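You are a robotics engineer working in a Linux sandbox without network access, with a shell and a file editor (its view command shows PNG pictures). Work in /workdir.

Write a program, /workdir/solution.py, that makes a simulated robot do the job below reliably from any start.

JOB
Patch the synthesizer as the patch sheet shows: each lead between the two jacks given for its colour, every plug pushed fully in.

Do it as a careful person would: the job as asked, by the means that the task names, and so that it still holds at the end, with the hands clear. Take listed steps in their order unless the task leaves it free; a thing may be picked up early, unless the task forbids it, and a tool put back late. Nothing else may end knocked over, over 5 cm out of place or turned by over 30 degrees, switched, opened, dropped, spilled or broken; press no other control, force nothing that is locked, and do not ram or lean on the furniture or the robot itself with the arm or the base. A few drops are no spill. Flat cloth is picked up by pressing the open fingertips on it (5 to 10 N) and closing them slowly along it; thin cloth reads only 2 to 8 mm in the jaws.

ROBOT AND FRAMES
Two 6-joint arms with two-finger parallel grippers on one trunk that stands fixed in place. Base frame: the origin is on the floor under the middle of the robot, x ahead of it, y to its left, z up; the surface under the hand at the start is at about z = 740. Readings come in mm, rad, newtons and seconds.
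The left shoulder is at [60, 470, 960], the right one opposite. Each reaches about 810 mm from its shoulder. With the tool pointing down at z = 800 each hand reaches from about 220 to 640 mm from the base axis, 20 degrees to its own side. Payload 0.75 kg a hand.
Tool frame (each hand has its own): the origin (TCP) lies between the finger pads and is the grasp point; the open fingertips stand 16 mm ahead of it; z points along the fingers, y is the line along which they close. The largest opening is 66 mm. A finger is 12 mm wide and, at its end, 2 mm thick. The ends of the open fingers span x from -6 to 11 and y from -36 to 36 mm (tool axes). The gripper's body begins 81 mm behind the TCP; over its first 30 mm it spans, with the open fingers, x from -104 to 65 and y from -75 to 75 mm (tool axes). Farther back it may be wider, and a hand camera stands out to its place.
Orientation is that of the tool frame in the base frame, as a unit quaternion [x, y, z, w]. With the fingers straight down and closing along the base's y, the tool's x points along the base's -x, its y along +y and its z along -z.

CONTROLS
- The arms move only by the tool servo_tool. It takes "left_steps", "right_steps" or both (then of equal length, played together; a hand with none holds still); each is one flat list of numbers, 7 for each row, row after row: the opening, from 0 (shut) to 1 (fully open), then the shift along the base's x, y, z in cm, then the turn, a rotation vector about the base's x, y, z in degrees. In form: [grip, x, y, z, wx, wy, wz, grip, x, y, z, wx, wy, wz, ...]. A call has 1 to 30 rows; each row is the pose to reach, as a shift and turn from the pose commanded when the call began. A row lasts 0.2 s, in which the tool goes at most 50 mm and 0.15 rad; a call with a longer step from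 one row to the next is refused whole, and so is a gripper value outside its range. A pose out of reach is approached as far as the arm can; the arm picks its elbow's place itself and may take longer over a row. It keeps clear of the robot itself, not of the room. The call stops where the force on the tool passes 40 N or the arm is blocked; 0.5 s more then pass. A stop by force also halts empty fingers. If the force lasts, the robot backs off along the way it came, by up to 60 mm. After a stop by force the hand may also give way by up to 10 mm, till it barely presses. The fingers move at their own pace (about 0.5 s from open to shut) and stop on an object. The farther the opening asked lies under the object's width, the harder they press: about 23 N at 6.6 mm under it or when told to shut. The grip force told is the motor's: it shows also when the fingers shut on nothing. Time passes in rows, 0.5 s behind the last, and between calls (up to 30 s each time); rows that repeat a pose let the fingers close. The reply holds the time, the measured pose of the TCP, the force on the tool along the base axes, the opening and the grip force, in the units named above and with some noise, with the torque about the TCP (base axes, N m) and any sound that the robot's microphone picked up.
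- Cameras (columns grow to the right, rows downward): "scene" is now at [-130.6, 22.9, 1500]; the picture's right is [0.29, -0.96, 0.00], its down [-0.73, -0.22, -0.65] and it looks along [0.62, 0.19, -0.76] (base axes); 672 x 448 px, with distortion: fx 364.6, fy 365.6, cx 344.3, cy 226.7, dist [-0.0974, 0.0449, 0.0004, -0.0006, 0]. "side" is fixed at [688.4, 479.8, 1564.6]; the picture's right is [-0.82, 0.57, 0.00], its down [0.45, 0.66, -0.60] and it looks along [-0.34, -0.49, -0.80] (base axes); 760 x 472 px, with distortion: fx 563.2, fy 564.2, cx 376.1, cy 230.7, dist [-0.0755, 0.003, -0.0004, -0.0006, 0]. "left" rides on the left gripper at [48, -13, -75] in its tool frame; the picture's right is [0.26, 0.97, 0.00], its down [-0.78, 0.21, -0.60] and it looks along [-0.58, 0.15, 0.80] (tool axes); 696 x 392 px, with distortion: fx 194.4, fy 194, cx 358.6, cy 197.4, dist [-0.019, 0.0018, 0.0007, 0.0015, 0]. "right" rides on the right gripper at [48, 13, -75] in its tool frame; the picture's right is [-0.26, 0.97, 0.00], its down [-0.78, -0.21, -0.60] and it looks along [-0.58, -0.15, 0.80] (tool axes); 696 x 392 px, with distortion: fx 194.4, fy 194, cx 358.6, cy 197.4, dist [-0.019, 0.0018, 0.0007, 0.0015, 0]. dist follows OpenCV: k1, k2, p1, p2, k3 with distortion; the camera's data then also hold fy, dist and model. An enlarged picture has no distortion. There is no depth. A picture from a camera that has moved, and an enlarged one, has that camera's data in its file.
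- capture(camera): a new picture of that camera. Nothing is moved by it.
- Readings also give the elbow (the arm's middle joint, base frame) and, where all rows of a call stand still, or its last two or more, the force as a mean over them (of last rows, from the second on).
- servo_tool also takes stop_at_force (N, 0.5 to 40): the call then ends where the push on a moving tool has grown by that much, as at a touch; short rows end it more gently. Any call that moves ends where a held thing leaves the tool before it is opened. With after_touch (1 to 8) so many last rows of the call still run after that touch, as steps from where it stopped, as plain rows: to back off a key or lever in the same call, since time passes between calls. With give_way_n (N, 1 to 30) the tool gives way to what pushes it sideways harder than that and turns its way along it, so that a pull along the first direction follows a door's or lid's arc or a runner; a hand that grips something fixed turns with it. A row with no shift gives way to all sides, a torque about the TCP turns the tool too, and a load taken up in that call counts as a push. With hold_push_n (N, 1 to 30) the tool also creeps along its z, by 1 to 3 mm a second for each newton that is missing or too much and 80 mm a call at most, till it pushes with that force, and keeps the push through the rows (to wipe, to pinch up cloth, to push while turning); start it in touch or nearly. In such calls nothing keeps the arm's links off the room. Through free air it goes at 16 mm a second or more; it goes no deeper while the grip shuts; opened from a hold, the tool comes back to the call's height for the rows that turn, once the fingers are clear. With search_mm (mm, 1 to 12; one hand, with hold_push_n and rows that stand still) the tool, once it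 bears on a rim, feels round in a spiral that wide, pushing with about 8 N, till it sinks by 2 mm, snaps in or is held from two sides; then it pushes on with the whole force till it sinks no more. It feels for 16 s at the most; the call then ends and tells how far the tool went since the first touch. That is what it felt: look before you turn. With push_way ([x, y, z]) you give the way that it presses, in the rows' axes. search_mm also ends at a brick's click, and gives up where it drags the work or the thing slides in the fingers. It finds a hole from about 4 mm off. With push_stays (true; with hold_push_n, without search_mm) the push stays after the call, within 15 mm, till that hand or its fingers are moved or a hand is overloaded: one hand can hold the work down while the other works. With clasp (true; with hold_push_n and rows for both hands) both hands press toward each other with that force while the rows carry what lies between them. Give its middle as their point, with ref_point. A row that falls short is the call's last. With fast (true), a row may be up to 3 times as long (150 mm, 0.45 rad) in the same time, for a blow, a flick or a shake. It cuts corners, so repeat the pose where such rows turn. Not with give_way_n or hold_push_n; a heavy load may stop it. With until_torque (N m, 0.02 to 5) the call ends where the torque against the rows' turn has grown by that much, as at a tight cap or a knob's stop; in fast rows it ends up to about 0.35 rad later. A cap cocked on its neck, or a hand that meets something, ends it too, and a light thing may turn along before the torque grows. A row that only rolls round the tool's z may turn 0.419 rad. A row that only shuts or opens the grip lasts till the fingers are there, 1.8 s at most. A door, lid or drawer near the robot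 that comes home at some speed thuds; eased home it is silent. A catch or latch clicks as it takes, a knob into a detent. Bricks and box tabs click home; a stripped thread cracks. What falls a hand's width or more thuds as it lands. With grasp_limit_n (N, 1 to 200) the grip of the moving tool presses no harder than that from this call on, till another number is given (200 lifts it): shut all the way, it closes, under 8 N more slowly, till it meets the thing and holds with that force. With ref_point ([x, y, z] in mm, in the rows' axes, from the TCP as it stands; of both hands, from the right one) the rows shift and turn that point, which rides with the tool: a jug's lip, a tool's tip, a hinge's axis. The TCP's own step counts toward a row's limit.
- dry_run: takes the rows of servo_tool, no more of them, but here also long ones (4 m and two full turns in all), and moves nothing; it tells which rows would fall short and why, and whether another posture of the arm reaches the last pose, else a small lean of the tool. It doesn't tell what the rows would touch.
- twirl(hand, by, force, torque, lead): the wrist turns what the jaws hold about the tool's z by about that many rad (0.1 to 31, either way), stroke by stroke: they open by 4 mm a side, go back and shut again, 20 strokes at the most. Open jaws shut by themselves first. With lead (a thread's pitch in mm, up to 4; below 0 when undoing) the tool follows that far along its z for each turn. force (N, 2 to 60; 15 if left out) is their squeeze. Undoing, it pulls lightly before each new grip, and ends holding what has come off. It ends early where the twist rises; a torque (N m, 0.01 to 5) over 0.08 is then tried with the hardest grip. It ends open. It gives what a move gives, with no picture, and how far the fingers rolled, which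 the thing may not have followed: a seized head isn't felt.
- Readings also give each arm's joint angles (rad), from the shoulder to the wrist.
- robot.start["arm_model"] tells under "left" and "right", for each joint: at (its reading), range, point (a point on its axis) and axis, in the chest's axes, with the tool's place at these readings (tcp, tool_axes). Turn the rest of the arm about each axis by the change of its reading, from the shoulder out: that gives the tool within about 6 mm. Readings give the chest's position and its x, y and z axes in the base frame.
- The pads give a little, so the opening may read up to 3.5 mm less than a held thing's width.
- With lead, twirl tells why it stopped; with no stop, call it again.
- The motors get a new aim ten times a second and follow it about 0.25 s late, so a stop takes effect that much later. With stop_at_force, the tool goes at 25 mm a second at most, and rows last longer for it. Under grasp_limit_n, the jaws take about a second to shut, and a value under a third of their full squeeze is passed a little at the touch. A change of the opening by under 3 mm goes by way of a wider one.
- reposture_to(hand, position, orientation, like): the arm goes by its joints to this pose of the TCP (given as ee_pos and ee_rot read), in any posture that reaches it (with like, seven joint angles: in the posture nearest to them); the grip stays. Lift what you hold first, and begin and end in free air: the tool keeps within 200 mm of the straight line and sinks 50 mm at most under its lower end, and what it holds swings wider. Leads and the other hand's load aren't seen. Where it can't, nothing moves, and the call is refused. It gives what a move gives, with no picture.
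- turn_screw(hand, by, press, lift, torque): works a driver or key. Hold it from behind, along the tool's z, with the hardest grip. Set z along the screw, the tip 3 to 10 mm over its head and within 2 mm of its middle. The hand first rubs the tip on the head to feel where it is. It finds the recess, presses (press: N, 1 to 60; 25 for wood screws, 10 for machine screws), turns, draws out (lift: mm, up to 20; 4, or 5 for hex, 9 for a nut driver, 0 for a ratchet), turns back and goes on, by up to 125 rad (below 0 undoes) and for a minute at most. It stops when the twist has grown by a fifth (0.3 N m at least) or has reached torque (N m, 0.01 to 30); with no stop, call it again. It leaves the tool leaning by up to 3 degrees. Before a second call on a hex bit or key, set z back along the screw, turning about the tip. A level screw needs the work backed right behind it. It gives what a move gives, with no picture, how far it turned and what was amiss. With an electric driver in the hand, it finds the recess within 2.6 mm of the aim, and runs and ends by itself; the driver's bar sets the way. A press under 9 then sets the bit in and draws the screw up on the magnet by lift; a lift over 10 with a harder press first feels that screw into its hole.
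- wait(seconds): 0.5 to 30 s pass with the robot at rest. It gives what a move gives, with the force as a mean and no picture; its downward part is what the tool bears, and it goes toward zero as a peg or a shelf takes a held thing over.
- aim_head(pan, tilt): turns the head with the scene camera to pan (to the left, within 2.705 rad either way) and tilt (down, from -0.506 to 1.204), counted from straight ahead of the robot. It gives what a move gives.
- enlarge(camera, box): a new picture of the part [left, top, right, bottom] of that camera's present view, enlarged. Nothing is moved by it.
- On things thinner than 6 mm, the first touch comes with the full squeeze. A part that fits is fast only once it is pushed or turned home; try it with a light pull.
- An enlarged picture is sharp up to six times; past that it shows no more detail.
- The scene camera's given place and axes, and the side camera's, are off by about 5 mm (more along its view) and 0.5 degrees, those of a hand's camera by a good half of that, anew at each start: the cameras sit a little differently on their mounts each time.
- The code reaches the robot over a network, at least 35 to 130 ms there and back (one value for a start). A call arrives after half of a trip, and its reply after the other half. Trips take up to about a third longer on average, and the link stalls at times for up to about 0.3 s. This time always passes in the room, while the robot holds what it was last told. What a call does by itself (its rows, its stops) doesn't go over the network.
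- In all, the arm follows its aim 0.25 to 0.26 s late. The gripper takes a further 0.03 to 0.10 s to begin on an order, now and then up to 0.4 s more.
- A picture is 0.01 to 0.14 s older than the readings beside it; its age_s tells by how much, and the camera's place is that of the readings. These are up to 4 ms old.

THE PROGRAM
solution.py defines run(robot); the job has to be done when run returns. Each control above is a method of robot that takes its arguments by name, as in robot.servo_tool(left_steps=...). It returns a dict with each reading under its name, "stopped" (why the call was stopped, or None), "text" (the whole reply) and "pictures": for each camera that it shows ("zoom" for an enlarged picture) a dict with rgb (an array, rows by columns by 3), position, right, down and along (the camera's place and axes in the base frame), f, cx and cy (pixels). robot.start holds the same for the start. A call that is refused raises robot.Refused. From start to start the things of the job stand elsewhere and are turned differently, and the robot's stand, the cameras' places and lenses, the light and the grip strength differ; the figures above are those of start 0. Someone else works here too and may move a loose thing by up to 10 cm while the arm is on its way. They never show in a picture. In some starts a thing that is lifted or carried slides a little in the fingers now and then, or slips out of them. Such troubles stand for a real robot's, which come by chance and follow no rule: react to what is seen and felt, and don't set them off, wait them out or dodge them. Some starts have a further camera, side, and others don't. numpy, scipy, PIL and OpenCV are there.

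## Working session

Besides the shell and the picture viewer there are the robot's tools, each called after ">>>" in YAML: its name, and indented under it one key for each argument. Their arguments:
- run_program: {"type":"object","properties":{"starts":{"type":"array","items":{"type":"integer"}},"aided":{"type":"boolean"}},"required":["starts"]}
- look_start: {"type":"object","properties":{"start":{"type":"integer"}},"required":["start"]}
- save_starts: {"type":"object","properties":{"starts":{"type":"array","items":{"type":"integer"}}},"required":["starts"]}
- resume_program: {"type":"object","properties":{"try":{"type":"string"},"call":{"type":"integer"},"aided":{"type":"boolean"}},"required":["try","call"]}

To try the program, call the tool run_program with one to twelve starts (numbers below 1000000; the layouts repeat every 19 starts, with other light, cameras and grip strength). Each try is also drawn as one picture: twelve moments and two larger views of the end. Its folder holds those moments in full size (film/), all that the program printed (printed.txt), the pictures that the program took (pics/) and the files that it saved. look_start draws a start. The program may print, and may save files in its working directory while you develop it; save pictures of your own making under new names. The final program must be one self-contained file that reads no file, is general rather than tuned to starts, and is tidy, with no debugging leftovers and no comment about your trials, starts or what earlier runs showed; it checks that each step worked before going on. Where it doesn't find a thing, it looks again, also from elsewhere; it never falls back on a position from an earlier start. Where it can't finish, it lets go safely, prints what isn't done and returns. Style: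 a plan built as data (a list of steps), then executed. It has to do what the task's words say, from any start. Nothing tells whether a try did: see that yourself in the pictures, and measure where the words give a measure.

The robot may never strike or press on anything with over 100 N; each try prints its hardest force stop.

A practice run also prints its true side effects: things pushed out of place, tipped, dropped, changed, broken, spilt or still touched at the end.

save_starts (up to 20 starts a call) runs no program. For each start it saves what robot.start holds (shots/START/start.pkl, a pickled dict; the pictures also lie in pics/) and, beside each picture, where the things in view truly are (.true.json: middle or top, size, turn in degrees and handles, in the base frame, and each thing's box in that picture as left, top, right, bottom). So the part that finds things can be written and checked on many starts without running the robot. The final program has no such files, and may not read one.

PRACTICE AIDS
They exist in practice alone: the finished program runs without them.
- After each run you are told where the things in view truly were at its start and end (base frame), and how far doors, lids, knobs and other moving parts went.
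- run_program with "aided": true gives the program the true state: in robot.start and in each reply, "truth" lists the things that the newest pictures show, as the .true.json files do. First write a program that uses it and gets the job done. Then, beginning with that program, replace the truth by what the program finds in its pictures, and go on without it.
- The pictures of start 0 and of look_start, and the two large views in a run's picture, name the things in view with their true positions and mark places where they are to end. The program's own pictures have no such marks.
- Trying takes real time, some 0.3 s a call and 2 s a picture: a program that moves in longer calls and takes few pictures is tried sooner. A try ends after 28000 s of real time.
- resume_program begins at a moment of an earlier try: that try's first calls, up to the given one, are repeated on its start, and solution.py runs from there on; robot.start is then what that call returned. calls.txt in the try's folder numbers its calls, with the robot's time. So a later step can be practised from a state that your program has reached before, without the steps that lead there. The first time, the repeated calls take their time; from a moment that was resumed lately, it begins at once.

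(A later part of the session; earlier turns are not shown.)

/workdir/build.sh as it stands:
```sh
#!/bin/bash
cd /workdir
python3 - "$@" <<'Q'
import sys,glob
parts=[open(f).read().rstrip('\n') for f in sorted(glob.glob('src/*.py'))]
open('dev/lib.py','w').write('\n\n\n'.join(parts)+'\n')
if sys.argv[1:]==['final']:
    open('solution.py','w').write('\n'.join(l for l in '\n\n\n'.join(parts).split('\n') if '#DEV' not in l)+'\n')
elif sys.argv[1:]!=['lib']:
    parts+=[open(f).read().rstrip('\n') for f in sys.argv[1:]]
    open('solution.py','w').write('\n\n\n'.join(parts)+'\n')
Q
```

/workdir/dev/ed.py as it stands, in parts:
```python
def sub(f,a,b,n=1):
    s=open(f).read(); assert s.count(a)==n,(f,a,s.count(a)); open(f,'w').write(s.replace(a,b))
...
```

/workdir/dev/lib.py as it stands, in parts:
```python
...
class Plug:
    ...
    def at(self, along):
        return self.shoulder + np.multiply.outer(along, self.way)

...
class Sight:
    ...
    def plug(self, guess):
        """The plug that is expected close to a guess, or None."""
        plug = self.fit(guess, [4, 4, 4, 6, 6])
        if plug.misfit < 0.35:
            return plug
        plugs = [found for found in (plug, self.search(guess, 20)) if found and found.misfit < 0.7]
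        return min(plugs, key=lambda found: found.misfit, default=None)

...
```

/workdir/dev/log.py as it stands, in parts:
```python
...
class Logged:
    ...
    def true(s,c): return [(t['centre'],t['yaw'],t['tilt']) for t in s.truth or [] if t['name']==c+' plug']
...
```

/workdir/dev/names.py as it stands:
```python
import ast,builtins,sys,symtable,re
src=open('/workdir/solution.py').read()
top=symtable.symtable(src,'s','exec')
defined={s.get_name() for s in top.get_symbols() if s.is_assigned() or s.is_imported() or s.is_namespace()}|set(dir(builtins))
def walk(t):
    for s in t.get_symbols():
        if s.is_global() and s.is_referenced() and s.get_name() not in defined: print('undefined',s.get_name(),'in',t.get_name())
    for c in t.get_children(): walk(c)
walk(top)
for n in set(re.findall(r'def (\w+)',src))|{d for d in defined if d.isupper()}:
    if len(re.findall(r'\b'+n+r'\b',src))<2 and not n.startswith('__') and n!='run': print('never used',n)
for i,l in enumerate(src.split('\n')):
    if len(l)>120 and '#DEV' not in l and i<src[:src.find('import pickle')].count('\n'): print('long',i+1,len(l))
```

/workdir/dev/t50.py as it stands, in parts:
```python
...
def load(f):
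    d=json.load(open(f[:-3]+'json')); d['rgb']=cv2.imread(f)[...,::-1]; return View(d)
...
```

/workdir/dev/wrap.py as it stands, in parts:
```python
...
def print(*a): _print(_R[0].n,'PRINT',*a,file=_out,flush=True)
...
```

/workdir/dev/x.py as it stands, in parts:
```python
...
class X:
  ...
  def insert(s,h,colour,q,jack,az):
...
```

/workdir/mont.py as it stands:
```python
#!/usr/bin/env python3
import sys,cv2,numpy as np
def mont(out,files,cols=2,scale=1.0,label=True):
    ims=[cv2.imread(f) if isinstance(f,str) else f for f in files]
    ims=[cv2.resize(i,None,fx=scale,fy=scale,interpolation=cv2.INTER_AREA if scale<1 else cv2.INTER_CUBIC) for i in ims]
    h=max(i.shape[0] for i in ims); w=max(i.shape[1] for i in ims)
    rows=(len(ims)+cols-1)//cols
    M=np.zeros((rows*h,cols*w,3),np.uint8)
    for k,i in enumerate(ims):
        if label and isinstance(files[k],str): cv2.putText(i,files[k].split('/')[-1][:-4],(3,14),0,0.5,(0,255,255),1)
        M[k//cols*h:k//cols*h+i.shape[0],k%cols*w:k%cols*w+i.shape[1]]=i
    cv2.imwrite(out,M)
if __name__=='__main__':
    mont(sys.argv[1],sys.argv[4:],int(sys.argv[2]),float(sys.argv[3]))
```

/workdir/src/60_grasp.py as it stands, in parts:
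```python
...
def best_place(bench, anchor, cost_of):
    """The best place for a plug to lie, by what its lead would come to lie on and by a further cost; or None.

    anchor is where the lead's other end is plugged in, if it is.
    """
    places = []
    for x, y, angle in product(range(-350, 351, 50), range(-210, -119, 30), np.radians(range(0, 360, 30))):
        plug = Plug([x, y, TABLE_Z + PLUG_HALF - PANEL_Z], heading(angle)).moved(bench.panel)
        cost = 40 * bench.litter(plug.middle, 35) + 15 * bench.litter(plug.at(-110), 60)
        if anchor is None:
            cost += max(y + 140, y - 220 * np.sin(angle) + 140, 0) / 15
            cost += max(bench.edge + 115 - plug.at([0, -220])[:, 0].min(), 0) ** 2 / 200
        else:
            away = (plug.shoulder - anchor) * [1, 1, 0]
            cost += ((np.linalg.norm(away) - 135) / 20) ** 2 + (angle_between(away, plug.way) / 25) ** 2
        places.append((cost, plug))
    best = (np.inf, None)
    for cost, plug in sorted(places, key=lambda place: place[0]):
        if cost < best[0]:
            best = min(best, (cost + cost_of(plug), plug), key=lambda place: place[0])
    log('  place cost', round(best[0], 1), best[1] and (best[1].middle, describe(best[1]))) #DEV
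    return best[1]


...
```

```bash
cd /workdir && cat src/55_bench.py && cat dev/laytest.py && cat dev/t70.py
```

```text
# ---------------------------------------------------------------- the bench, as the cameras show it

Loose = namedtuple("Loose", "plug crowding")


class Eye:
    """A camera that stands still for now, where the robot reads it or at a pose that is better known."""

    def __init__(self, robot, camera, pose=None):
        self.robot, self.camera = robot, camera
        self.view = View(robot.capture(camera=camera)["pictures"][camera])
        self.view.pose = pose or self.view.pose

    def look(self, point, width):
        """A picture round a point, about this wide there."""
        zoom = self.view.size[0] / self.view.scale_at(point) / width
        view = enlarged(self.robot, self.camera, self.view.size, self.view.project(point), np.clip(zoom, 1.2, 6))
        view.pose = self.view.pose
        return view

    def tied_to(self, panel):
        """The same camera, shifted so that it sees the panel where the scene camera does."""
        seen, likeness = spot(self.view, self.view.grey, drawn_panel, PANEL_HALF + 10, [panel], PANEL_HALF + 50)
        log('  tied', panel.t - seen.t, round(likeness, 2)) #DEV
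        if likeness > 0.4:
            self.view.pose = self.view.pose.shifted(panel.t - seen.t)
        return self


def hand_points(opening):
    """Points on the hand's surface, and how far each lies from the fingertips."""
    def span(a, b):
        return np.linspace(a, b, int(abs(b - a) / 14) + 2)

    points = []
    for z in np.r_[16:-30:-6, -30:-77:-12]:
        x0, x1, y0, y1 = (np.interp(z, FINGER_SECTIONS[:, 0], column) for column in FINGER_SECTIONS.T[1:])
        points += [(x, side * (y + opening / 2), z) for x, y, side in product(span(x0, x1), (y0, y1), (1, -1))]
    for block in HAND_BLOCKS:
        points += product(*(span(*ends) for ends in block))
    points = np.array(points)
    return points, np.hypot(points[:, 0], points[:, 2] - 16)


HAND_POINTS = {opening: hand_points(opening) for opening in (0, RELEASE_OPENING, PICK_OPENING)}


def gap_to_posts(points, posts):
    """Each point's distance from the nearest upright block, given as x, y, half its width and depth, and its top."""
    posts = np.array(posts, float)[:, None]
    beyond = np.concatenate([np.abs(points[:, :2] - posts[..., :2]) - posts[..., 2:4],
                             points[:, 2:] - posts[..., 4:]], -1)
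    return (np.linalg.norm(np.maximum(beyond, 0), axis=-1) + np.minimum(beyond.max(-1), 0)).min(0)


class Bench:
    """Where the synthesizer, the sheet and the leads are, which jacks hold a plug, and which of those stand proud."""

    def __init__(self, robot):
        self.robot = robot
        self.panel = self.picture = self.diagram = self.head = None
        self.overview = self.leads = self.edge = None
        self.seated, self.proud, self.trapped = {}, {}, []

    def turn_head(self, pan):
        self.robot.aim_head(pan=pan, tilt=0.9)
        self.head = Eye(self.robot, "scene")

    def find_panel(self):
        """Finds the panel anew; the first time, it keeps a picture of it to know it by."""
        for pan in (0.0, 0.4, -0.4):
            self.turn_head(pan)
            self.panel, likeness = spot_panel(self.head.look(TABLE_MIDDLE + [0, 500 * pan, 0], 1000))
            view = self.view_panel() if likeness > 0.4 else None
            if view:
                return view
        raise Setback("the synthesizer is not in view")

    def view_panel(self):
        """Updates the panel's pose. Returns a picture whose pose is in the panel's axes, or None if it is gone."""
        view = self.head.look(self.panel.t, 440)
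        camera = self.panel.inv() @ view.pose
        picture = drawn_panel(PRINT_SCALE) if self.picture is None else self.picture
        change, agree = track_panel(view, Pose(), camera, picture, np.array([5, 5, 8, 0.5, 0.5, 2]), (12, 4, 3),
                                    Colours(view.rgb).leads(margin=2))
        log('  panel agree', agree, change.t) #DEV
        if agree < 12:
            return None
        self.panel = level_panel(view, change @ camera)
        view.pose = change @ camera
        if self.picture is None:
            grid = view.project(panel_grid(PRINT_SCALE)).astype(np.float32)
            self.picture = cv2.remap(view.grey, grid, None, cv2.INTER_CUBIC)
        return view

    def find_edge(self):
        """Notes how near to the robot the table shows, along the base's x."""
        view = self.head.look(TABLE_MIDDLE, 1150)
        xs = np.arange(self.panel.t[0] - 160, 150, -2)
        strips = [[(x, y, TABLE_Z) for x in xs] for y in range(-300, 301, 20)]
        grey = np.median(sample(view.grey, view.project(strips)), 0)
        self.edge = xs[np.argmin(grey[3:] - grey[:-3])]
        log('edge', self.edge) #DEV

    def overhangs(self, colour):
        """Whether a lead reaches the table's front edge, over which its own weight may draw it."""
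        view = self.head.look([self.edge + 60, 0, TABLE_Z], 800)
        strip = panel_grid(1, (8, 340)) + [self.edge + 10, 0, TABLE_Z + CABLE_RADIUS]
        shown = sample(Colours(view.rgb).mask(colour).astype(np.float32), view.project(strip)).sum()
        log('  overhang', shown, truth(colour)) #DEV
        return shown > 12

    def read_patch(self):
        patch = {}
        for aside, width in ((0, 700), (-150, 700), (150, 700), (0, 1000)):
            found, diagram = read_sheet(self.head.look(self.panel([aside, 220, 90]), width))
            if len(found) > len(patch):
                patch, self.diagram = found, diagram
            if len(patch) == len(HUES):
                break
        return patch

    def seat_height(self, view, colours, jack, colour):
        """How far the plug in a jack stands out above its seat, or None if it isn't there.

        A plug that is known to have gone in may be hidden by others; any other has to show clearly.
        """
        home, known = Plug(JACKS[jack], -UP), jack in self.seated
        hidden = colours.leads(but=colour)
        spine = view.project(home.at(np.linspace(-BODY, -8, 10)))
        if sample((colours.mask(colour) | hidden & known).astype(np.float32), spine).mean() < 0.6:
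            return None
        to_camera = view.pose.inv()
        plug = fit_plug(view, colours.cover(colour), home.moved(to_camera), to_camera.R[:, 1],
                        [0.02, 0.5, 4, 1, 0.1], hidden).moved(view.pose)
        log('  seat', jack, plug.shoulder - JACKS[jack], round(plug.misfit, 2)) #DEV
        if plug.misfit < (1.0 if known else 0.6) and -2 < plug.shoulder[2] < PIN:
            return plug.shoulder[2]
        return 0.0 if known else None

    @staticmethod
    def runs_under(view, colours, colour):
        """Whether a lead passes out of sight at the synthesizer's outline and comes out again."""
        (x, y), margin = SYNTH_HALF, 10
        corners = list(product((-x - margin, x + margin), (-y - margin, y), (TABLE_Z - PANEL_Z, 0)))
        outline = cv2.convexHull(view.project(corners).astype(np.int32))
        within = cv2.fillConvexPoly(np.zeros(view.grey.shape, np.uint8), outline, 1)
        pieces, _ = ndimage.label(within & colours.mask(colour))
        return (np.bincount(pieces.ravel())[1:] > 20).sum() > 1

    def level_under(self, view, pixel):
        """The heights of what may carry a thing that shows at a pixel."""
        x, y, _ = self.panel.inv()(view.on_level(pixel, PANEL_Z + PLUG_HALF)[0])
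        gap = max(abs(x) - SYNTH_HALF[0], abs(y) - SYNTH_HALF[1])
        return [PANEL_Z] * int(gap < 5) + [TABLE_Z] * int(gap > -15)

    def loose_plugs(self, eye, colour, worst, shunned):
        """The plugs of a colour that a camera shows outside the jacks, other than the shunned ones."""
        wide = eye.look(TABLE_MIDDLE, 1150)
        colours = Colours(wide.rgb)
        if eye is self.head:
            self.overview, self.leads = wide, {but: colours.leads(but).astype(np.float32) for but in (None, colour)}
        cover = colours.cover(colour)
        foot = 25 - DIAGRAM_RISE
        sheet = self.diagram([[-230, foot, 0], [230, foot, 0], [230, 100, 0], [-230, 100, 0]])
        cv2.fillConvexPoly(cover, np.clip(wide.project(sheet), -9999, 9999).astype(np.int32), 0)
        broad = int(24 * wide.scale_at(TABLE_MIDDLE))
        cover[cv2.dilate(cv2.blur(cover, (broad, broad)), np.ones((broad + 3,) * 2)) > 0.85] = 0
        standing = [Plug(self.panel(JACKS[jack]), -UP) for jack in self.seated if self.seated[jack] == colour]

        found, views = [], []
        for pixel, _ in plug_shapes(cover, wide.scale_at(TABLE_MIDDLE), 10):
            place = wide.on_level(pixel, TABLE_Z + 15)[0]
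            if (len(found) + len(standing) >= 2 or len(views) == 4 or place[0] > self.diagram.t[0] - 60
                    or abs(place[1]) > 520 or any(view.inside(view.project(place), 70) for view in views)):
                continue
            view = eye.look(place, 290)
            views.append(view)
            found += self.plugs_in(view, colour, standing + shunned + [loose.plug for loose in found], worst)
        return sorted(found, key=lambda loose: loose.plug.misfit)[:2 - len(standing)]

    def plugs_in(self, view, colour, known, worst):
        """The resting plugs of a colour in a close picture, other than the known ones."""
        colours = Colours(view.rgb)
        cover, hidden = colours.cover(colour), colours.leads(but=colour)
        leads = colours.leads(margin=0).astype(np.float32)
        scale = view.scale_at(view.on_level(view.size / 2, TABLE_Z + 15)[0])
        flanks = np.array(list(product([0], [-16, -13, -10, -7.5, 7.5, 10, 13, 16], range(-22, -6, 2))))
        found = []

        def is_new(pixel):
            return all(np.linalg.norm(view.project(plug.middle) - pixel) > 8 * scale
                       for plug in known + [loose.plug for loose in found])

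        for pixel, way in plug_shapes(cover, scale):
            if is_new(pixel) and view.inside(pixel, 20 * scale):
                plug = min((resting_plug(view, cover, hidden, pixel, way, level)
                            for level in self.level_under(view, pixel)), key=lambda plug: plug.misfit)
                log('  cand', plug.at(-11), describe(plug), round(plug.misfit, 2)) if plug.misfit < 0.9 else None #DEV
                if plug.misfit < worst and plug.way[2] < 0.25 and is_new(view.project(plug.middle)):
                    frame = Pose(axes(plug.way, view.pose.t - plug.middle), plug.shoulder)
                    found.append(Loose(plug, sample(leads, view.project(frame(flanks))).mean()))
        return found

    def outward(self, place):
        """The way from the synthesizer's nearest side or corner to a place, seen from above."""
        place = self.panel.inv()(place)[:2]
        beyond = np.sign(place) * np.maximum(np.abs(place) - SYNTH_HALF, 0)
        return self.panel.R @ [*beyond - [0, 0.1], 0]

    def litter(self, place, radius, but=None):
        """The share of the table round a place that leads and other bright things cover, but those of one colour."""
        points = panel_grid(0.5, (radius, radius)) + [*place[:2], TABLE_Z + 3]
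        return sample(self.leads[but], self.overview.project(points)).mean()

    def tangle(self, pose, plugged):
        """A cost for the hand's body coming near the cables that arch between these jacks."""
        points, spans = HAND_POINTS[RELEASE_OPENING]
        posts = [(*place[:2], 0, 0, ARCH_HEIGHT) for a, b in product(plugged, repeat=2) if plugged[a] == plugged[b]
                 for place in np.linspace(JACKS[a], (JACKS[a] + JACKS[b]) / 2, 6)]
        gap = gap_to_posts((self.panel.inv() @ pose)(points[spans > 90]), posts).min()
        return (max(45 - gap, 0) / 15) ** 2

    def clearance(self, hand, pose, opening):
        """How much room a hand has at a pose, beyond what its errors need."""
        points, spans = HAND_POINTS[opening]
        points = pose(points)
        posts = [(0, 0, *SYNTH_HALF, 0)] + [(x, KNOB_Y, 9, 9, 16) for x in MODULE_X]
        posts += [(*JACKS[jack][:2], PLUG_HALF, PLUG_HALF, BODY + TAIL) for jack in self.seated]
        back = max(self.panel.t[0], pose.t[0]) + 40
        gaps = np.min([gap_to_posts(self.panel.inv()(points), posts),
                       gap_to_posts(points - hand.chain.shift, ROBOT_POSTS),
                       points[:, 2] - TABLE_Z - 30 * ((spans > 80) & (np.abs(points[:, 1]) > 350)),
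                       (points - [back, 0, TABLE_Z]) @ [-np.cos(SHEET_LEAN), 0, np.sin(SHEET_LEAN)]], axis=0)
        return ((gaps - np.interp(spans, [8, 50, 200], [-2.3, 4, 17])) / (0.2 + spans / 150)).min()
CAP,SETBACKS=330,12
def _run(robot):
    p=Patcher(robot); b=p.bench
    for h in p.hands: h.park()
    b.find_panel(); b.find_edge(); plan=make_plan(b.read_patch()); p.tries_left=dict.fromkeys(plan,20)
    for h in p.hands: p.attempt(p.calibrate,h)
    def move(step):
        _,hand,plug,grasp,jack=p.choose(step)
        held=pick(hand,b,step.colour,plug,grasp,[MOVING_TILTS]); p.lay_down(hand,held,step)
    for i in (8,0,2,8,6,4,0,2):
        p.review(plan); p.attempt(move,plan[i]); p.tried.clear()
        b.head.look([330,0,TABLE_Z],900); log('LAID',plan[i].colour,round(b.edge),truth(plan[i].colour))
import sys,pickle,time
sys.path.insert(0,'dev')
from t50 import *
np.set_printoptions(precision=0,suppress=True)
lib.describe=lambda p:""
class Rb: Refused=KeyError
def setup(R,start,wide_index):
    b,fs=bench_of(R); r=Rb(); r.start=pickle.load(open(f'shots/{start}/start.pkl','rb'))
    p=Patcher(r); p.bench=b
    b.head.f=fs[2]; b.find_edge()
    calls=[int(l.split()[0]) for l in open(R+'/calls.txt') if 'enlarge' in l]
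    wide=load(fs[calls.index(wide_index)] if wide_index else fs[2]); C=Colours(wide.rgb)
    b.overview,b.leads=wide,{but:C.leads(but).astype(np.float32) for but in (None,*HUES)}
    return p,b
if __name__=='__main__':
    p,b=setup('runs/065_start327',327,372)
    b.seated={j:c for c in P for j in P[c] if c!='green'}
    step=Step('green',P['green'],1); h=p.hands[1]
    takers=[t for t in p.hands if p.stances(t,step)]; print(b.edge,b.panel.t,[(t.name,list(p.stances(t,step))) for t in takers])
    for tilt in (35,25,15,5,-5):
        held=held_plug(tilt); t=time.time(); pose=best_laying(h,b,held,None,takers,[])
        if pose is None: print(tilt,None); continue
        s=laying_start(pose,held); rs=h.raised(s)
        print(tilt,pose.t,np.degrees(np.arctan2(*(pose.R@held.way)[1::-1])).round(),'start',s.t,'raised',rs.t,round(s.turn_to(rs)),round(time.time()-t,1))
```

```bash
cd /workdir && ls runs | tail -5 && grep -h -E "lay down|place cost" runs/072_*/out.txt | head -60; ls shots | head -40
```

```text
070_start328
071_start328
072_start315
072_start327
072_start329
45   place cost 5.4 (array([ 339.3, -238.3,  745.1]), 'h-90d-0')
45  lay down [ 339.3 -238.3  748.1] h-90d-0
71   place cost 12.6 (array([ 339.5, -264.3,  745.1]), 'h90d-0')
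71  lay down [ 339.5 -264.3  748.1] h90d-0
97   place cost 3.3 (array([332.5, 434.8, 745.1]), 'h91d-0')
97  lay down [332.5 434.8 748.1] h91d0
124   place cost 8.1 (array([ 339.9, -115.2,  745.1]), 'h91d-0')
124  lay down [ 339.9 -115.2  748.1] h91d-0
152   place cost 9.9 (array([303.8, 334.4, 745.1]), 'h91d-0')
152  lay down [303.8 334.4 748.1] h91d0
180   place cost 8.7 (array([338.9, -39.2, 745.1]), 'h-89d-0')
180  lay down [338.9 -39.2 748.1] h-89d0
211   place cost 7.9 (array([ 340.6, -165.2,  745.1]), 'h91d-0')
211  lay down [ 340.6 -165.2  748.1] h91d0
237   place cost 6.2 (array([332.5, 434.8, 745.1]), 'h91d-0')
237  lay down [332.5 434.8 748.1] h91d0
41   place cost 7.9 (array([ 311.4, -157.4,  745.1]), 'h-102d-0')
41  lay down [ 311.4 -157.4  748.1] h-102d-0
74   place cost 17.8 (array([383.9,  64.6, 745.1]), 'h71d-0')
74  lay down [383.9  64.6 748.1] h71d-0
101   place cost 2.0 (array([390.8, 273.3, 745.1]), 'h71d-0')
101  lay down [390.8 273.3 748.1] h71d-0
128   place cost 22.9 (array([383.9,  64.6, 745.1]), 'h71d-0')
128  lay down [383.9  64.6 748.1] h71d-0
154   place cost 22.9 (array([367.9,  17.2, 745.1]), 'h71d-0')
154  lay down [367.9  17.2 748.1] h71d-0
184   place cost 4.6 (array([348. , 148.6, 745.1]), 'h-107d-0')
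184  lay down [348.  148.6 748.1] h-107d0
212   place cost 12.9 (array([383.5,  58.5, 745.1]), 'h73d-0')
212  lay down [383.5  58.5 748.1] h73d-0
243   place cost 3.6 (array([405.4, 131.4, 745.1]), 'h-107d-0')
243  lay down [405.4 131.4 748.1] h-107d0
41   place cost 3.7 (array([ 323.6, -362. ,  745.1]), 'h-89d-0')
41  lay down [ 323.6 -362.   748.1] h-89d-0
67   place cost 7.5 (array([ 352.3, -311.2,  745.1]), 'h-89d-0')
67  lay down [ 352.3 -311.2  748.1] h-89d0
93   place cost 5.0 (array([ 323.6, -362. ,  745.1]), 'h-89d-0')
93  lay down [ 323.6 -362.   748.1] h-89d-0
119   place cost 8.5 (array([310.5, 161.9, 745.1]), 'h91d-0')
119  lay down [310.5 161.9 748.1] h91d0
146   place cost 10.5 (array([ 292.3, -312.7,  745.1]), 'h-89d-0')
146  lay down [ 292.3 -312.7  748.1] h-89d0
150   place cost 11.6 (array([314.2,  11.9, 745.1]), 'h91d-0')
150  lay down [314.2  11.9 748.1] h91d0
176   place cost 9.8 (array([ 322.3, -312. ,  745.1]), 'h-89d-0')
176  lay down [ 322.3 -312.   748.1] h-89d-0
224   place cost 4.6 (array([311.7, 111.9, 745.1]), 'h91d-0')
224  lay down [311.7 111.9 748.1] h91d-0
0
1
10
102
11
113
118
12
13
137
14
15
152
16
17
18
19
2
20
21
213
216
22
220
221
23
24
25
26
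27
28
29
3
30
31
32
327
328
33
34
```

```bash
cd /workdir && python3 - <<'E'
import json,glob,collections,numpy as np
d=collections.defaultdict(list)
for s in range(0,19):
    seen={}
    for f in glob.glob(f'shots/{s}/**/*.true.json',recursive=True):
        j=json.load(open(f))
        items=j if isinstance(j,list) else j.get('things',j)
        for t in items:
            seen[t['name']]=t
    for n,t in seen.items():
        p=t.get('middle') or t.get('top')
        d[n].append((*p,*(t.get('size') or (0,0,0))))
for n,v in d.items():
    if 'plug' in n or 'jack' in n: continue
    v=np.array(v); print(f'{n:45s}',len(v),'x',v[:,0].min().round(),v[:,0].max().round(),'y',v[:,1].min().round(),v[:,1].max().round(),'|y|min',abs(v[:,1]).min().round(),'size',v[0,3:].round())
E
cat src/20_colour.py | head -60; grep -n "TABLE_MIDDLE =" -B3 -A3 src/*.py
```

```text
# ---------------------------------------------------------------- colours

def white_balanced(rgb):
    """The picture with the cast of its commonest near-grey taken out."""
    pixels = rgb[::4, ::4].reshape(-1, 3).astype(np.float32) + 1
    pixels = pixels[(pixels.max(1) < 250) & (pixels.mean(1) > 55)]
    casts = np.log(pixels[:, [0, 2]] / pixels[:, [1]])
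    cast = np.array([0.05, -0.08])
    likely = np.exp(-((casts - cast) ** 2).sum(1) / 0.045)
    for width in (0.15, 0.1, 0.07, 0.05):
        weight = likely * np.exp(-((casts - cast) ** 2).sum(1) / (2 * width ** 2))
        cast = (weight @ casts + 1e-6 * cast) / (weight.sum() + 1e-6)
    return (rgb / np.exp([cast[0], 0, cast[1]])).astype(np.float32)


class Colours:
    """Where a picture shows the colours of the leads."""

    def __init__(self, rgb):
        self.rgb = white_balanced(rgb)
        smooth = cv2.GaussianBlur(self.rgb, (0, 0), 0.6)
        self.hue, saturation, value = cv2.split(cv2.cvtColor(smooth, cv2.COLOR_RGB2HSV))
        self.saturation = saturation * value / (value + 5)

    def likeness(self, colour):
        """From 0 to 1, whatever the shade."""
        hue, width, least = HUES[colour]
        gap = (self.hue - hue + 180) % 360 - 180
        return np.clip(0.5 + (self.saturation * np.exp(-(gap / width) ** 4) - least) / 0.36, 0, 1)

    def mask(self, colour):
        return self.likeness(colour) > 0.5

    def leads(self, but=None, margin=1):
        """The pixels on or near any lead but that of one colour."""
        mask = np.any([self.mask(colour) for colour in HUES if colour != but], axis=0).astype(np.uint8)
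        return cv2.dilate(mask, np.ones((2 * margin + 1,) * 2, np.uint8)) > 0

    def cover(self, colour):
        """The share of each pixel that has this colour: along an edge, the mix of what lies on either side."""
        likeness = self.likeness(colour)
        mask = (likeness > 0.5).astype(np.float32)
        disc = cv2.getStructuringElement(cv2.MORPH_ELLIPSE, (5, 5))
        inner, outer = cv2.erode(mask, disc), cv2.erode(1 - mask, disc)
        front, back = (cv2.GaussianBlur(self.rgb * weight[..., None], (0, 0), 1.6)
                       / (cv2.GaussianBlur(weight, (0, 0), 1.6)[..., None] + 1e-9)
                       for weight in (inner + 1e-3 * mask, outer + 1e-3 * (1 - mask)))
        share = (((self.rgb - back) * (front - back)).sum(-1) + 60 * likeness) / (((front - back) ** 2).sum(-1) + 60)
        return cv2.GaussianBlur(np.clip(share, inner, 1 - outer).astype(np.float32), (0, 0), 0.5)
src/00_head.py-10-
src/00_head.py-11-PIXEL_MIDDLE = 0.5
src/00_head.py-12-TABLE_Z = 740.0
src/00_head.py:13:TABLE_MIDDLE = np.array([420.0, 0.0, TABLE_Z])
src/00_head.py-14-
src/00_head.py-15-# The leads' colours: their hue, how far it may stray, and their least saturation.
src/00_head.py-16-HUES = {"red": (2, 14, 0.45), "yellow": (48, 14, 0.45), "green": (122, 50, 0.28), "blue": (220, 26, 0.3),Traceback (most recent call last):
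  File "<stdin>", line 12, in <module>
TypeError: Value after * must be an iterable, not NoneType
```

```bash
cd /workdir && f=$(find shots/11 -name '*scene*.true.json' | head -1); head -c 900 $f; echo; python3 - <<'E'
import json,glob,collections,numpy as np
d=collections.defaultdict(list)
for s in range(0,19):
    seen={}
    for f in glob.glob(f'shots/{s}/**/*.true.json',recursive=True):
        j=json.load(open(f))
        items=j if isinstance(j,list) else j.get('things',j)
        for t in items:
            seen[t['name']]=t
    for n,t in seen.items():
        p=[v for k,v in t.items() if ('middle' in k or 'top' in k or 'pos' in k or k=='at') and isinstance(v,list)]
        sz=[v for k,v in t.items() if 'size' in k]
        if p: d[n].append((*p[0],*(sz[0] if sz and len(sz[0])==3 else (0,0,0))))
for n,v in d.items():
    if 'plug' in n or 'jack' in n: continue
    v=np.array(v); print(f'{n:45s}',len(v),'x',v[:,0].min().round(),v[:,0].max().round(),'y',v[:,1].min().round(),v[:,1].max().round(),'|y|min',abs(v[:,1]).min().round(),'size',v[0,3:].round())
E
```

```text
{"time_s": 0.0, "things": [{"name": "red patch lead", "centre": [359.0, 189.0, 742.0], "corners": [[324.0, 252.0, 745.0], [345.0, 138.0, 742.0], [386.0, 145.0, 742.0], [367.0, 261.0, 745.0]], "top_z": 745.0, "box": [260, 249, 305, 270]}, {"name": "red plug", "centre": [319.0, 275.0, 745.0], "size": [11.0, 11.0, 50.0], "yaw": 11.0, "tilt": 90, "foot_top_z": [740.0, 751.0], "box": [242, 268, 260, 273]}, {"name": "red plug", "centre": [362.0, 283.0, 745.0], "size": [11.0, 11.0, 50.0], "yaw": 11.0, "tilt": 90, "foot_top_z": [740.0, 751.0], "box": [242, 254, 260, 260]}, {"name": "blue patch lead", "centre": [246.0, 179.0, 742.0], "corners": [[224.0, 129.0, 742.0], [260.0, 126.0, 742.0], [277.0, 245.0, 745.0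], [233.0, 250.0, 745.0]], "top_z": 745.0, "box": [254, 284, 305, 307]}, {"name": "blue plug", "centre": [236.0, 273.0, 745.0], "size": [11.0, 11.0, 50.0], "yaw": -7.0, "tilt": 90, "foot_to
blue knob                                     3 x 740.0 740.0 y 757.0 757.0 |y|min 757.0 size [18. 17.]
synthesizer                                   1 x 740.0 740.0 y 795.0 795.0 |y|min 795.0 size [126.  55.]
```

```bash
cd /workdir && python3 - <<'E'
import json,glob,collections,numpy as np
d=collections.defaultdict(list)
for s in range(0,19):
    seen={}
    for f in glob.glob(f'shots/{s}/**/*.true.json',recursive=True):
        for t in json.load(open(f))['things']:
            seen[t['name'],tuple(t.get('centre',()))]=t
    for (n,_),t in seen.items():
        if 'centre' in t: d[n].append((*t['centre'],*(t.get('size') if len(t.get('size',()))==3 else (0,0,0))))
for n,v in d.items():
    if 'jack' in n: continue
    v=np.array(v); print(f'{n:35s}',len(v),'x',v[:,0].min().round(),v[:,0].max().round(),'y',v[:,1].min().round(),v[:,1].max().round(),'|y|min',abs(v[:,1]).min().round(),'size',v[0,3:].round())
E
```

```text
red patch lead                      19 x 297.0 492.0 y -68.0 259.0 |y|min 9.0 size [0. 0. 0.]
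red plug                            38 x 318.0 495.0 y 18.0 309.0 |y|min 18.0 size [11. 11. 50.]
blue patch lead                     19 x 235.0 412.0 y -19.0 240.0 |y|min 11.0 size [0. 0. 0.]
blue plug                           38 x 212.0 434.0 y 56.0 333.0 |y|min 56.0 size [11. 11. 50.]
yellow patch lead                   19 x 279.0 438.0 y -191.0 140.0 |y|min 13.0 size [0. 0. 0.]
yellow plug                         38 x 265.0 446.0 y -284.0 58.0 |y|min 12.0 size [11. 11. 50.]
green patch lead                    19 x 474.0 674.0 y -354.0 -149.0 |y|min 149.0 size [0. 0. 0.]
green plug                          38 x 387.0 589.0 y -387.0 -103.0 |y|min 103.0 size [11. 11. 50.]
purple patch lead                   19 x 217.0 405.0 y -210.0 47.0 |y|min 3.0 size [0. 0. 0.]
purple plug                         38 x 215.0 416.0 y -302.0 -41.0 |y|min 41.0 size [11. 11. 50.]
lfo knob                            7 x 517.0 573.0 y 19.0 151.0 |y|min 19.0 size [0. 0. 0.]
brown mailer left inner wall        3 x 380.0 380.0 y -388.0 -238.0 |y|min 238.0 size [0. 0. 0.]
clock knob                          2 x 516.0 520.0 y 182.0 182.0 |y|min 182.0 size [0. 0. 0.]
amp knob                            2 x 513.0 523.0 y -208.0 -47.0 |y|min 47.0 size [0. 0. 0.]
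oscillator knob                     1 x 506.0 506.0 y 127.0 127.0 |y|min 127.0 size [0. 0. 0.]
blue knob                           3 x 380.0 380.0 y 286.0 336.0 |y|min 286.0 size [18. 18. 17.]
synthesizer                         1 x 540.0 540.0 y -8.0 -8.0 |y|min 8.0 size [364. 126.  55.]
```

```bash
cd /workdir && ls runs/072_start315 runs/072_start315/film | head -30; grep -l "blue knob" shots/*/pics/*.true.json shots/*/*.true.json 2>/dev/null | head
```

```text
runs/072_start315:
aims.pkl
c006.jpg
c007.jpg
c008.jpg
c009.jpg
c010.jpg
c012.jpg
c021.jpg
c029.jpg
c030.jpg
c031.jpg
c033.jpg
c035.jpg
c037.jpg
c039.jpg
c041.jpg
c045.jpg
c049.jpg
c058.jpg
c059.jpg
c060.jpg
c061.jpg
c063.jpg
c065.jpg
c067.jpg
c071.jpg
c075.jpg
c084.jpg
c085.jpg
shots/13/pics/000_left.true.json
shots/13/pics/000_right.true.json
shots/13/pics/000_scene.true.json
shots/13/pics/000_side.true.json
shots/14/pics/000_left.true.json
shots/14/pics/000_right.true.json
shots/14/pics/000_scene.true.json
shots/14/pics/000_side.true.json
shots/18/pics/000_left.true.json
shots/18/pics/000_right.true.json
```

```bash
cd /workdir && python3 mont.py v/lay.png 3 0.8 shots/11/pics/000_scene.png shots/13/pics/000_scene.png shots/14/pics/000_scene.png shots/18/pics/000_scene.png shots/6/pics/000_scene.png shots/4/pics/000_scene.png
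```

```text
(no output)
```

View /workdir/v/lay.png

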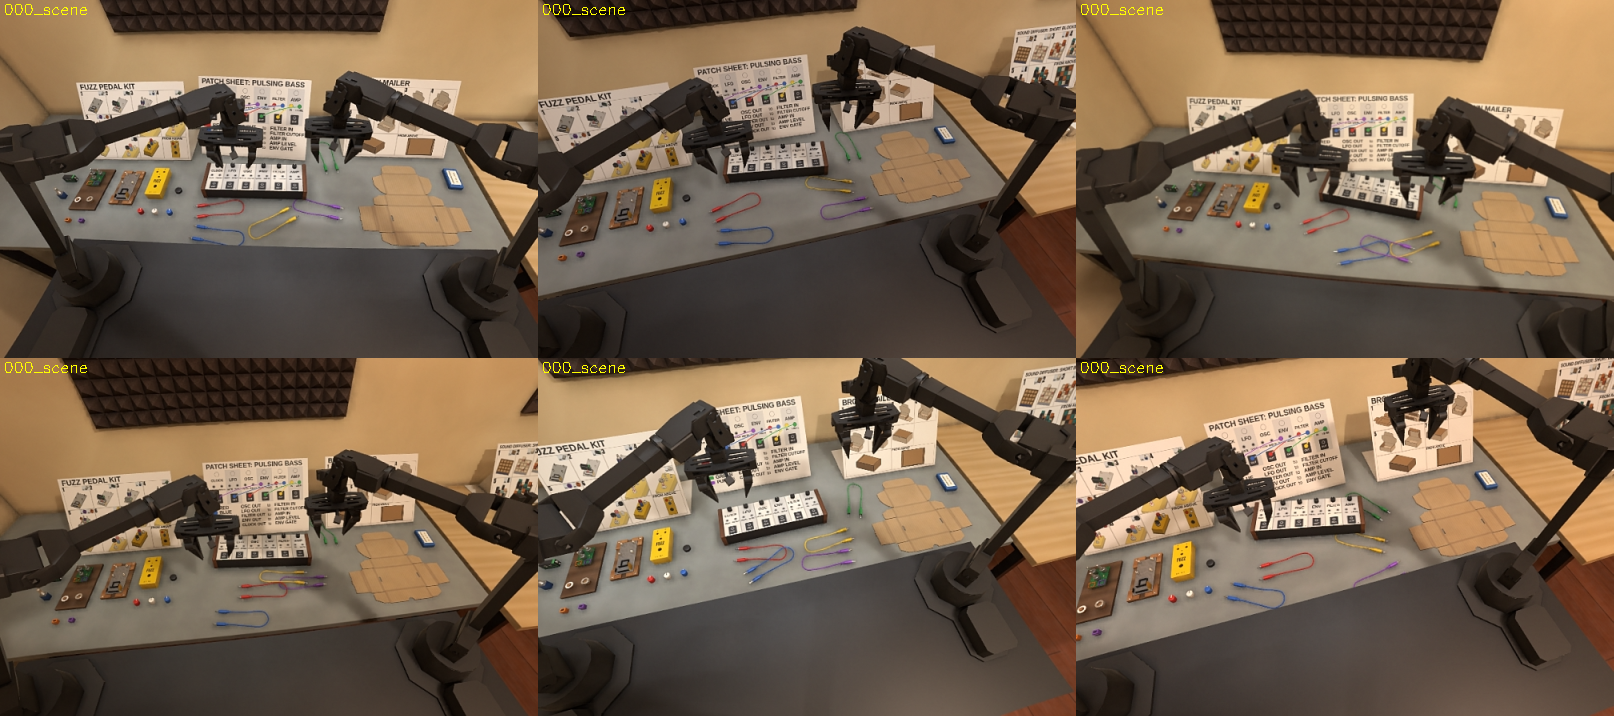

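```bash
cd /workdir && python3 - <<'E'
import sys; sys.path.insert(0,'dev')
from ed import *
sub('src/60_grasp.py','''    anchor is where the lead's other end is plugged in, if it is.
''','''    anchor is where the lead's other end is plugged in, if it is. A free lead is kept in front of the synthesizer,
    off the table's edge and off the things to either side.
''')
sub('src/60_grasp.py','''            cost += max(bench.edge + 115 - plug.at([0, -220])[:, 0].min(), 0) ** 2 / 200
''','''            cost += max(bench.edge + 115 - plug.at([0, -220])[:, 0].min(), 0) ** 2 / 200
            cost += max(abs(x) - 200, abs(x - 250 * np.cos(angle)) - 200, 0) ** 2 / 300
''')
E
python3 dev/t70.py 2>&1 | tail -3; ./build.sh lib; python3 dev/t70.py | grep -v "place cost"; ./build.sh dev/wrap.py dev/laytest.py
```

```text
15 [ 310. -305.  760.] -102.0 start [ 342. -158. 1045.] raised [ 342. -158. 1045.] 0 0.9
5 [ 310. -306.  761.] -102.0 start [ 342. -160. 1046.] raised [ 342. -160. 1046.] 0 1.0
-5 [ 309. -308.  761.] -102.0 start [ 341. -162. 1046.] raised [ 341. -162. 1046.] 0 1.3
216.94322097210483 [487. -55. 792.] [('left', ['ENV OUT']), ('right', ['ENV OUT', 'AMP LEVEL'])]
35 [367. 101. 757.] 78.0 start [ 336.  -46. 1042.] raised [ 336.  -46. 1042.] 0 0.6
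25 [368. 103. 758.] 78.0 start [ 336.  -44. 1043.] raised [ 336.  -44. 1043.] 0 0.7
15 [357.  56. 760.] 78.0 start [ 326.  -91. 1045.] raised [ 326.  -91. 1045.] 0 0.7
5 [ 302. -202.  761.] -102.0 start [ 333.  -56. 1046.] raised [ 333.  -56. 1046.] 0 0.9
-5 [ 312. -156.  761.] -102.0 start [ 344.   -9. 1046.] raised [ 333.  -26. 1046.] 0 0.6
```

>>> run_program:
  starts: [315,327,318]
  aided: true

```text
start 315: the program ran to its end; ended at 418 s after 248 calls; force stops 0; side effects: none; picture: runs/073_start315/film.png
truly, at the start (base frame, mm): red patch lead middle [359.0, 189.0, 742.0]; red plug middle [319.0, 275.0, 745.0], turned 11.0 degrees; red plug middle [362.0, 283.0, 745.0], turned 11.0 degrees; blue patch lead middle [246.0, 179.0, 742.0]; blue plug middle [236.0, 273.0, 745.0], turned -7.0 degrees; blue plug middle [280.0, 268.0, 745.0], turned -7.0 degrees; yellow patch lead middle [288.0, 54.0, 742.0]; yellow plug middle [355.0, -12.0, 745.0], turned -148.0 degrees; yellow plug middle [318.0, -35.0, 745.0], turned -148.0 degrees; green patch lead middle [640.0, -173.0, 742.0]; green plug middle [552.0, -208.0, 745.0], turned 98.0 degrees; green plug middle [546.0, -164.0, 745.0], turned 98.0 degrees; purple patch lead middle [370.0, -94.0, 742.0]; purple plug middle [370.0, -188.0, 745.0], turned 167.0 degrees; purple plug middle [327.0, -178.0, 745.0], turned 167.0 degrees; oscillator knob middle [506.0, 127.0, 799.0], turned to 135.0 degrees (shut 0.0, open 270.0)
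truly, at the end (base frame, mm): red patch lead middle [318.0, 40.0, 765.0]; red plug middle [288.0, -74.0, 746.0], turned -32.0 degrees; red plug middle [346.0, 145.0, 746.0], turned 11.0 degrees; blue patch lead middle [263.0, 115.0, 752.0]; blue plug middle [324.0, -2.0, 748.0], turned 47.0 degrees; blue plug middle [313.0, 237.0, 746.0], turned 171.0 degrees; yellow patch lead middle [383.0, 4.0, 809.0]; yellow plug middle [367.0, -70.0, 752.0], turned 168.0 degrees; yellow plug middle [343.0, 52.0, 748.0], turned 174.0 degrees; green patch lead middle [377.0, 33.0, 777.0]; green plug middle [290.0, 16.0, 745.0], turned 87.0 degrees; green plug middle [335.0, 121.0, 747.0], turned 20.0 degrees; purple patch lead middle [360.0, 151.0, 752.0]; purple plug middle [291.0, 70.0, 749.0], turned 91.0 degrees; purple plug middle [338.0, 286.0, 746.0], turned -16.0 degrees; white knob middle [330.0, 438.0, 748.0], turned -90.0 degrees
truly, parts that move: oscillator knob turns from 0 (shut) to 270 (open) degrees: 135 at the start, 135 to 135 on the way, 135 at the end; lfo knob turns from 0 (shut) to 270 (open) degrees: 135 at the start, 135 to 135 on the way, 135 at the end; filter knob turns from 0 (shut) to 270 (open) degrees: 135 at the start, 135 to 135 on the way, 135 at the end; amp knob turns from 0 (shut) to 270 (open) degrees: 135 at the start, 135 to 135 on the way, 135 at the end; brown mailer left inner wall turns from 90 (shut) to 0 (open) degrees: 0 at the start, 0 to 0 on the way, 0 at the end

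start 327: the program ran to its end; ended at 418 s after 246 calls; force stops 0; side effects: none; picture: runs/073_start327/film.png
truly, at the start (base frame, mm): red patch lead middle [351.0, 23.0, 742.0]; red plug middle [325.0, 113.0, 745.0], turned 3.0 degrees; red plug middle [369.0, 115.0, 745.0], turned 3.0 degrees; blue patch lead middle [264.0, 129.0, 742.0]; blue plug middle [286.0, 221.0, 745.0], turned -27.0 degrees; blue plug middle [325.0, 201.0, 745.0], turned -27.0 degrees; yellow patch lead middle [389.0, -173.0, 742.0]; yellow plug middle [355.0, -261.0, 745.0], turned 146.0 degrees; yellow plug middle [319.0, -236.0, 745.0], turned 146.0 degrees; green patch lead middle [539.0, -247.0, 742.0]; green plug middle [474.0, -316.0, 745.0], turned 123.0 degrees; green plug middle [450.0, -279.0, 745.0], turned 123.0 degrees; purple patch lead middle [217.0, -181.0, 742.0]; purple plug middle [258.0, -265.0, 745.0], turned -167.0 degrees; purple plug middle [215.0, -275.0, 745.0], turned -167.0 degrees; amp knob middle [512.0, -200.0, 799.0], turned to 135.0 degrees (shut 0.0, open 270.0)
truly, at the end (base frame, mm): red patch lead middle [395.0, 36.0, 751.0]; red plug middle [331.0, -61.0, 747.0], turned 127.0 degrees; red plug middle [310.0, 127.0, 748.0], turned 48.0 degrees; blue patch lead middle [322.0, -57.0, 747.0]; blue plug middle [316.0, -211.0, 747.0], turned -17.0 degrees; blue plug middle [326.0, 92.0, 747.0], turned -157.0 degrees; yellow patch lead middle [325.0, -104.0, 743.0]; yellow plug middle [294.0, -194.0, 746.0], turned 146.0 degrees; yellow plug middle [340.0, -183.0, 746.0], turned -163.0 degrees; green patch lead middle [258.0, 15.0, 747.0]; green plug middle [385.0, 55.0, 749.0], turned -89.0 degrees; green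 plug middle [282.0, -68.0, 746.0], turned -103.0 degrees; purple patch lead middle [402.0, 40.0, 746.0]; purple plug middle [358.0, 118.0, 746.0], turned 5.0 degrees; purple plug middle [359.0, -43.0, 746.0], turned 160.0 degrees; red knob middle [330.0, 390.0, 748.0], turned -90.0 degrees
truly, parts that move: amp knob turns from 0 (shut) to 270 (open) degrees: 135 at the start, 135 to 135 on the way, 135 at the end; lfo knob turns from 0 (shut) to 270 (open) degrees: 135 at the start, 135 to 135 on the way, 135 at the end; filter knob turns from 0 (shut) to 270 (open) degrees: 135 at the start, 135 to 135 on the way, 135 at the end; brown mailer left inner wall turns from 90 (shut) to 0 (open) degrees: 0 at the start, 0 to 0 on the way, 0 at the end; brown mailer left wall top turns from 90 (shut) to 0 (open) degrees: -0 at the start, -0 to -0 on the way, -0 at the end; clock knob turns from 0 (shut) to 270 (open) degrees: 135 at the start, 135 to 135 on the way, 135 at the end

start 318: the program ran to its end; ended at 416 s after 249 calls; force stops 0; side effects: none; picture: runs/073_start318/film.png
truly, at the start (base frame, mm): red patch lead middle [444.0, 119.0, 742.0]; red plug middle [378.0, 187.0, 745.0], turned 31.0 degrees; red plug middle [416.0, 209.0, 745.0], turned 31.0 degrees; blue patch lead middle [325.0, -19.0, 744.0]; blue plug middle [275.0, 61.0, 745.0], turned 18.0 degrees; blue plug middle [317.0, 76.0, 746.0], turned 17.0 degrees; yellow patch lead middle [350.0, -134.0, 742.0]; yellow plug middle [407.0, -208.0, 745.0], turned -156.0 degrees; yellow plug middle [367.0, -226.0, 745.0], turned -156.0 degrees; green patch lead middle [628.0, -289.0, 742.0]; green plug middle [537.0, -320.0, 745.0], turned 73.0 degrees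; green plug middle [550.0, -278.0, 745.0], turned 73.0 degrees; purple patch lead middle [346.0, -39.0, 744.0]; purple plug middle [349.0, -133.0, 746.0], turned 166.0 degrees; purple plug middle [300.0, -123.0, 746.0], turned 167.0 degrees; brown mailer left inner wall middle [380.0, -339.0, 741.0], turned to 0.0 degrees (shut 90.0, open 0.0)
truly, at the end (base frame, mm): red patch lead middle [441.0, 79.0, 745.0]; red plug middle [368.0, -27.0, 748.0], turned 146.0 degrees; red plug middle [384.0, 194.0, 746.0], turned 36.0 degrees; blue patch lead middle [452.0, -34.0, 782.0]; blue plug middle [372.0, -82.0, 753.0], turned 96.0 degrees; blue plug middle [398.0, 50.0, 748.0], turned 22.0 degrees; yellow patch lead middle [400.0, -42.0, 746.0]; yellow plug middle [305.0, -103.0, 746.0], turned 106.0 degrees; yellow plug middle [341.0, 59.0, 748.0], turned 36.0 degrees; green patch lead middle [445.0, 74.0, 744.0]; green plug middle [367.0, 86.0, 746.0], turned -32.0 degrees; green plug middle [398.0, -27.0, 746.0], turned -11.0 degrees; purple patch lead middle [453.0, 90.0, 748.0]; purple plug middle [353.0, 34.0, 746.0], turned 95.0 degrees; purple plug middle [444.0, 212.0, 746.0], turned -19.0 degrees; brown mailer left front ear middle [306.0, -398.0, 741.0], turned to -0.0 degrees (shut 90.0, open 0.0)
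truly, parts that move: brown mailer left inner wall turns from 90 (shut) to 0 (open) degrees: 0 at the start, 0 to 0 on the way, 0 at the end; brown mailer left front ear turns from 90 (shut) to 0 (open) degrees: -0 at the start, -0 to -0 on the way, -0 at the end; clock knob turns from 0 (shut) to 270 (open) degrees: 135 at the start, 135 to 135 on the way, 135 at the end; lfo knob turns from 0 (shut) to 270 (open) degrees: 135 at the start, 135 to 135 on the way, 135 at the end; filter knob turns from 0 (shut) to 270 (open) degrees: 135 at the start, 135 to 135 on the way, 135 at the end; amp knob turns from 0 (shut) to 270 (open) degrees: 135 at the start, 135 to 135 on the way, 135 at the end
```

```bash
cd /workdir && ./build.sh final && python3 dev/names.py; awk 'length>120' solution.py; wc -l solution.py; grep -n -E "log\(|truth|DEV|snapshot|open\(" solution.py; cp -r src src_074 && cp solution.py src_074/solution_final.txt
```

```text
2026 solution.py
226:    casts = np.log(pixels[:, [0, 2]] / pixels[:, [1]])
287:    darkness = -np.log(np.clip(cv2.GaussianBlur(view.grey, (0, 0), 0.7), 25, 110))
```

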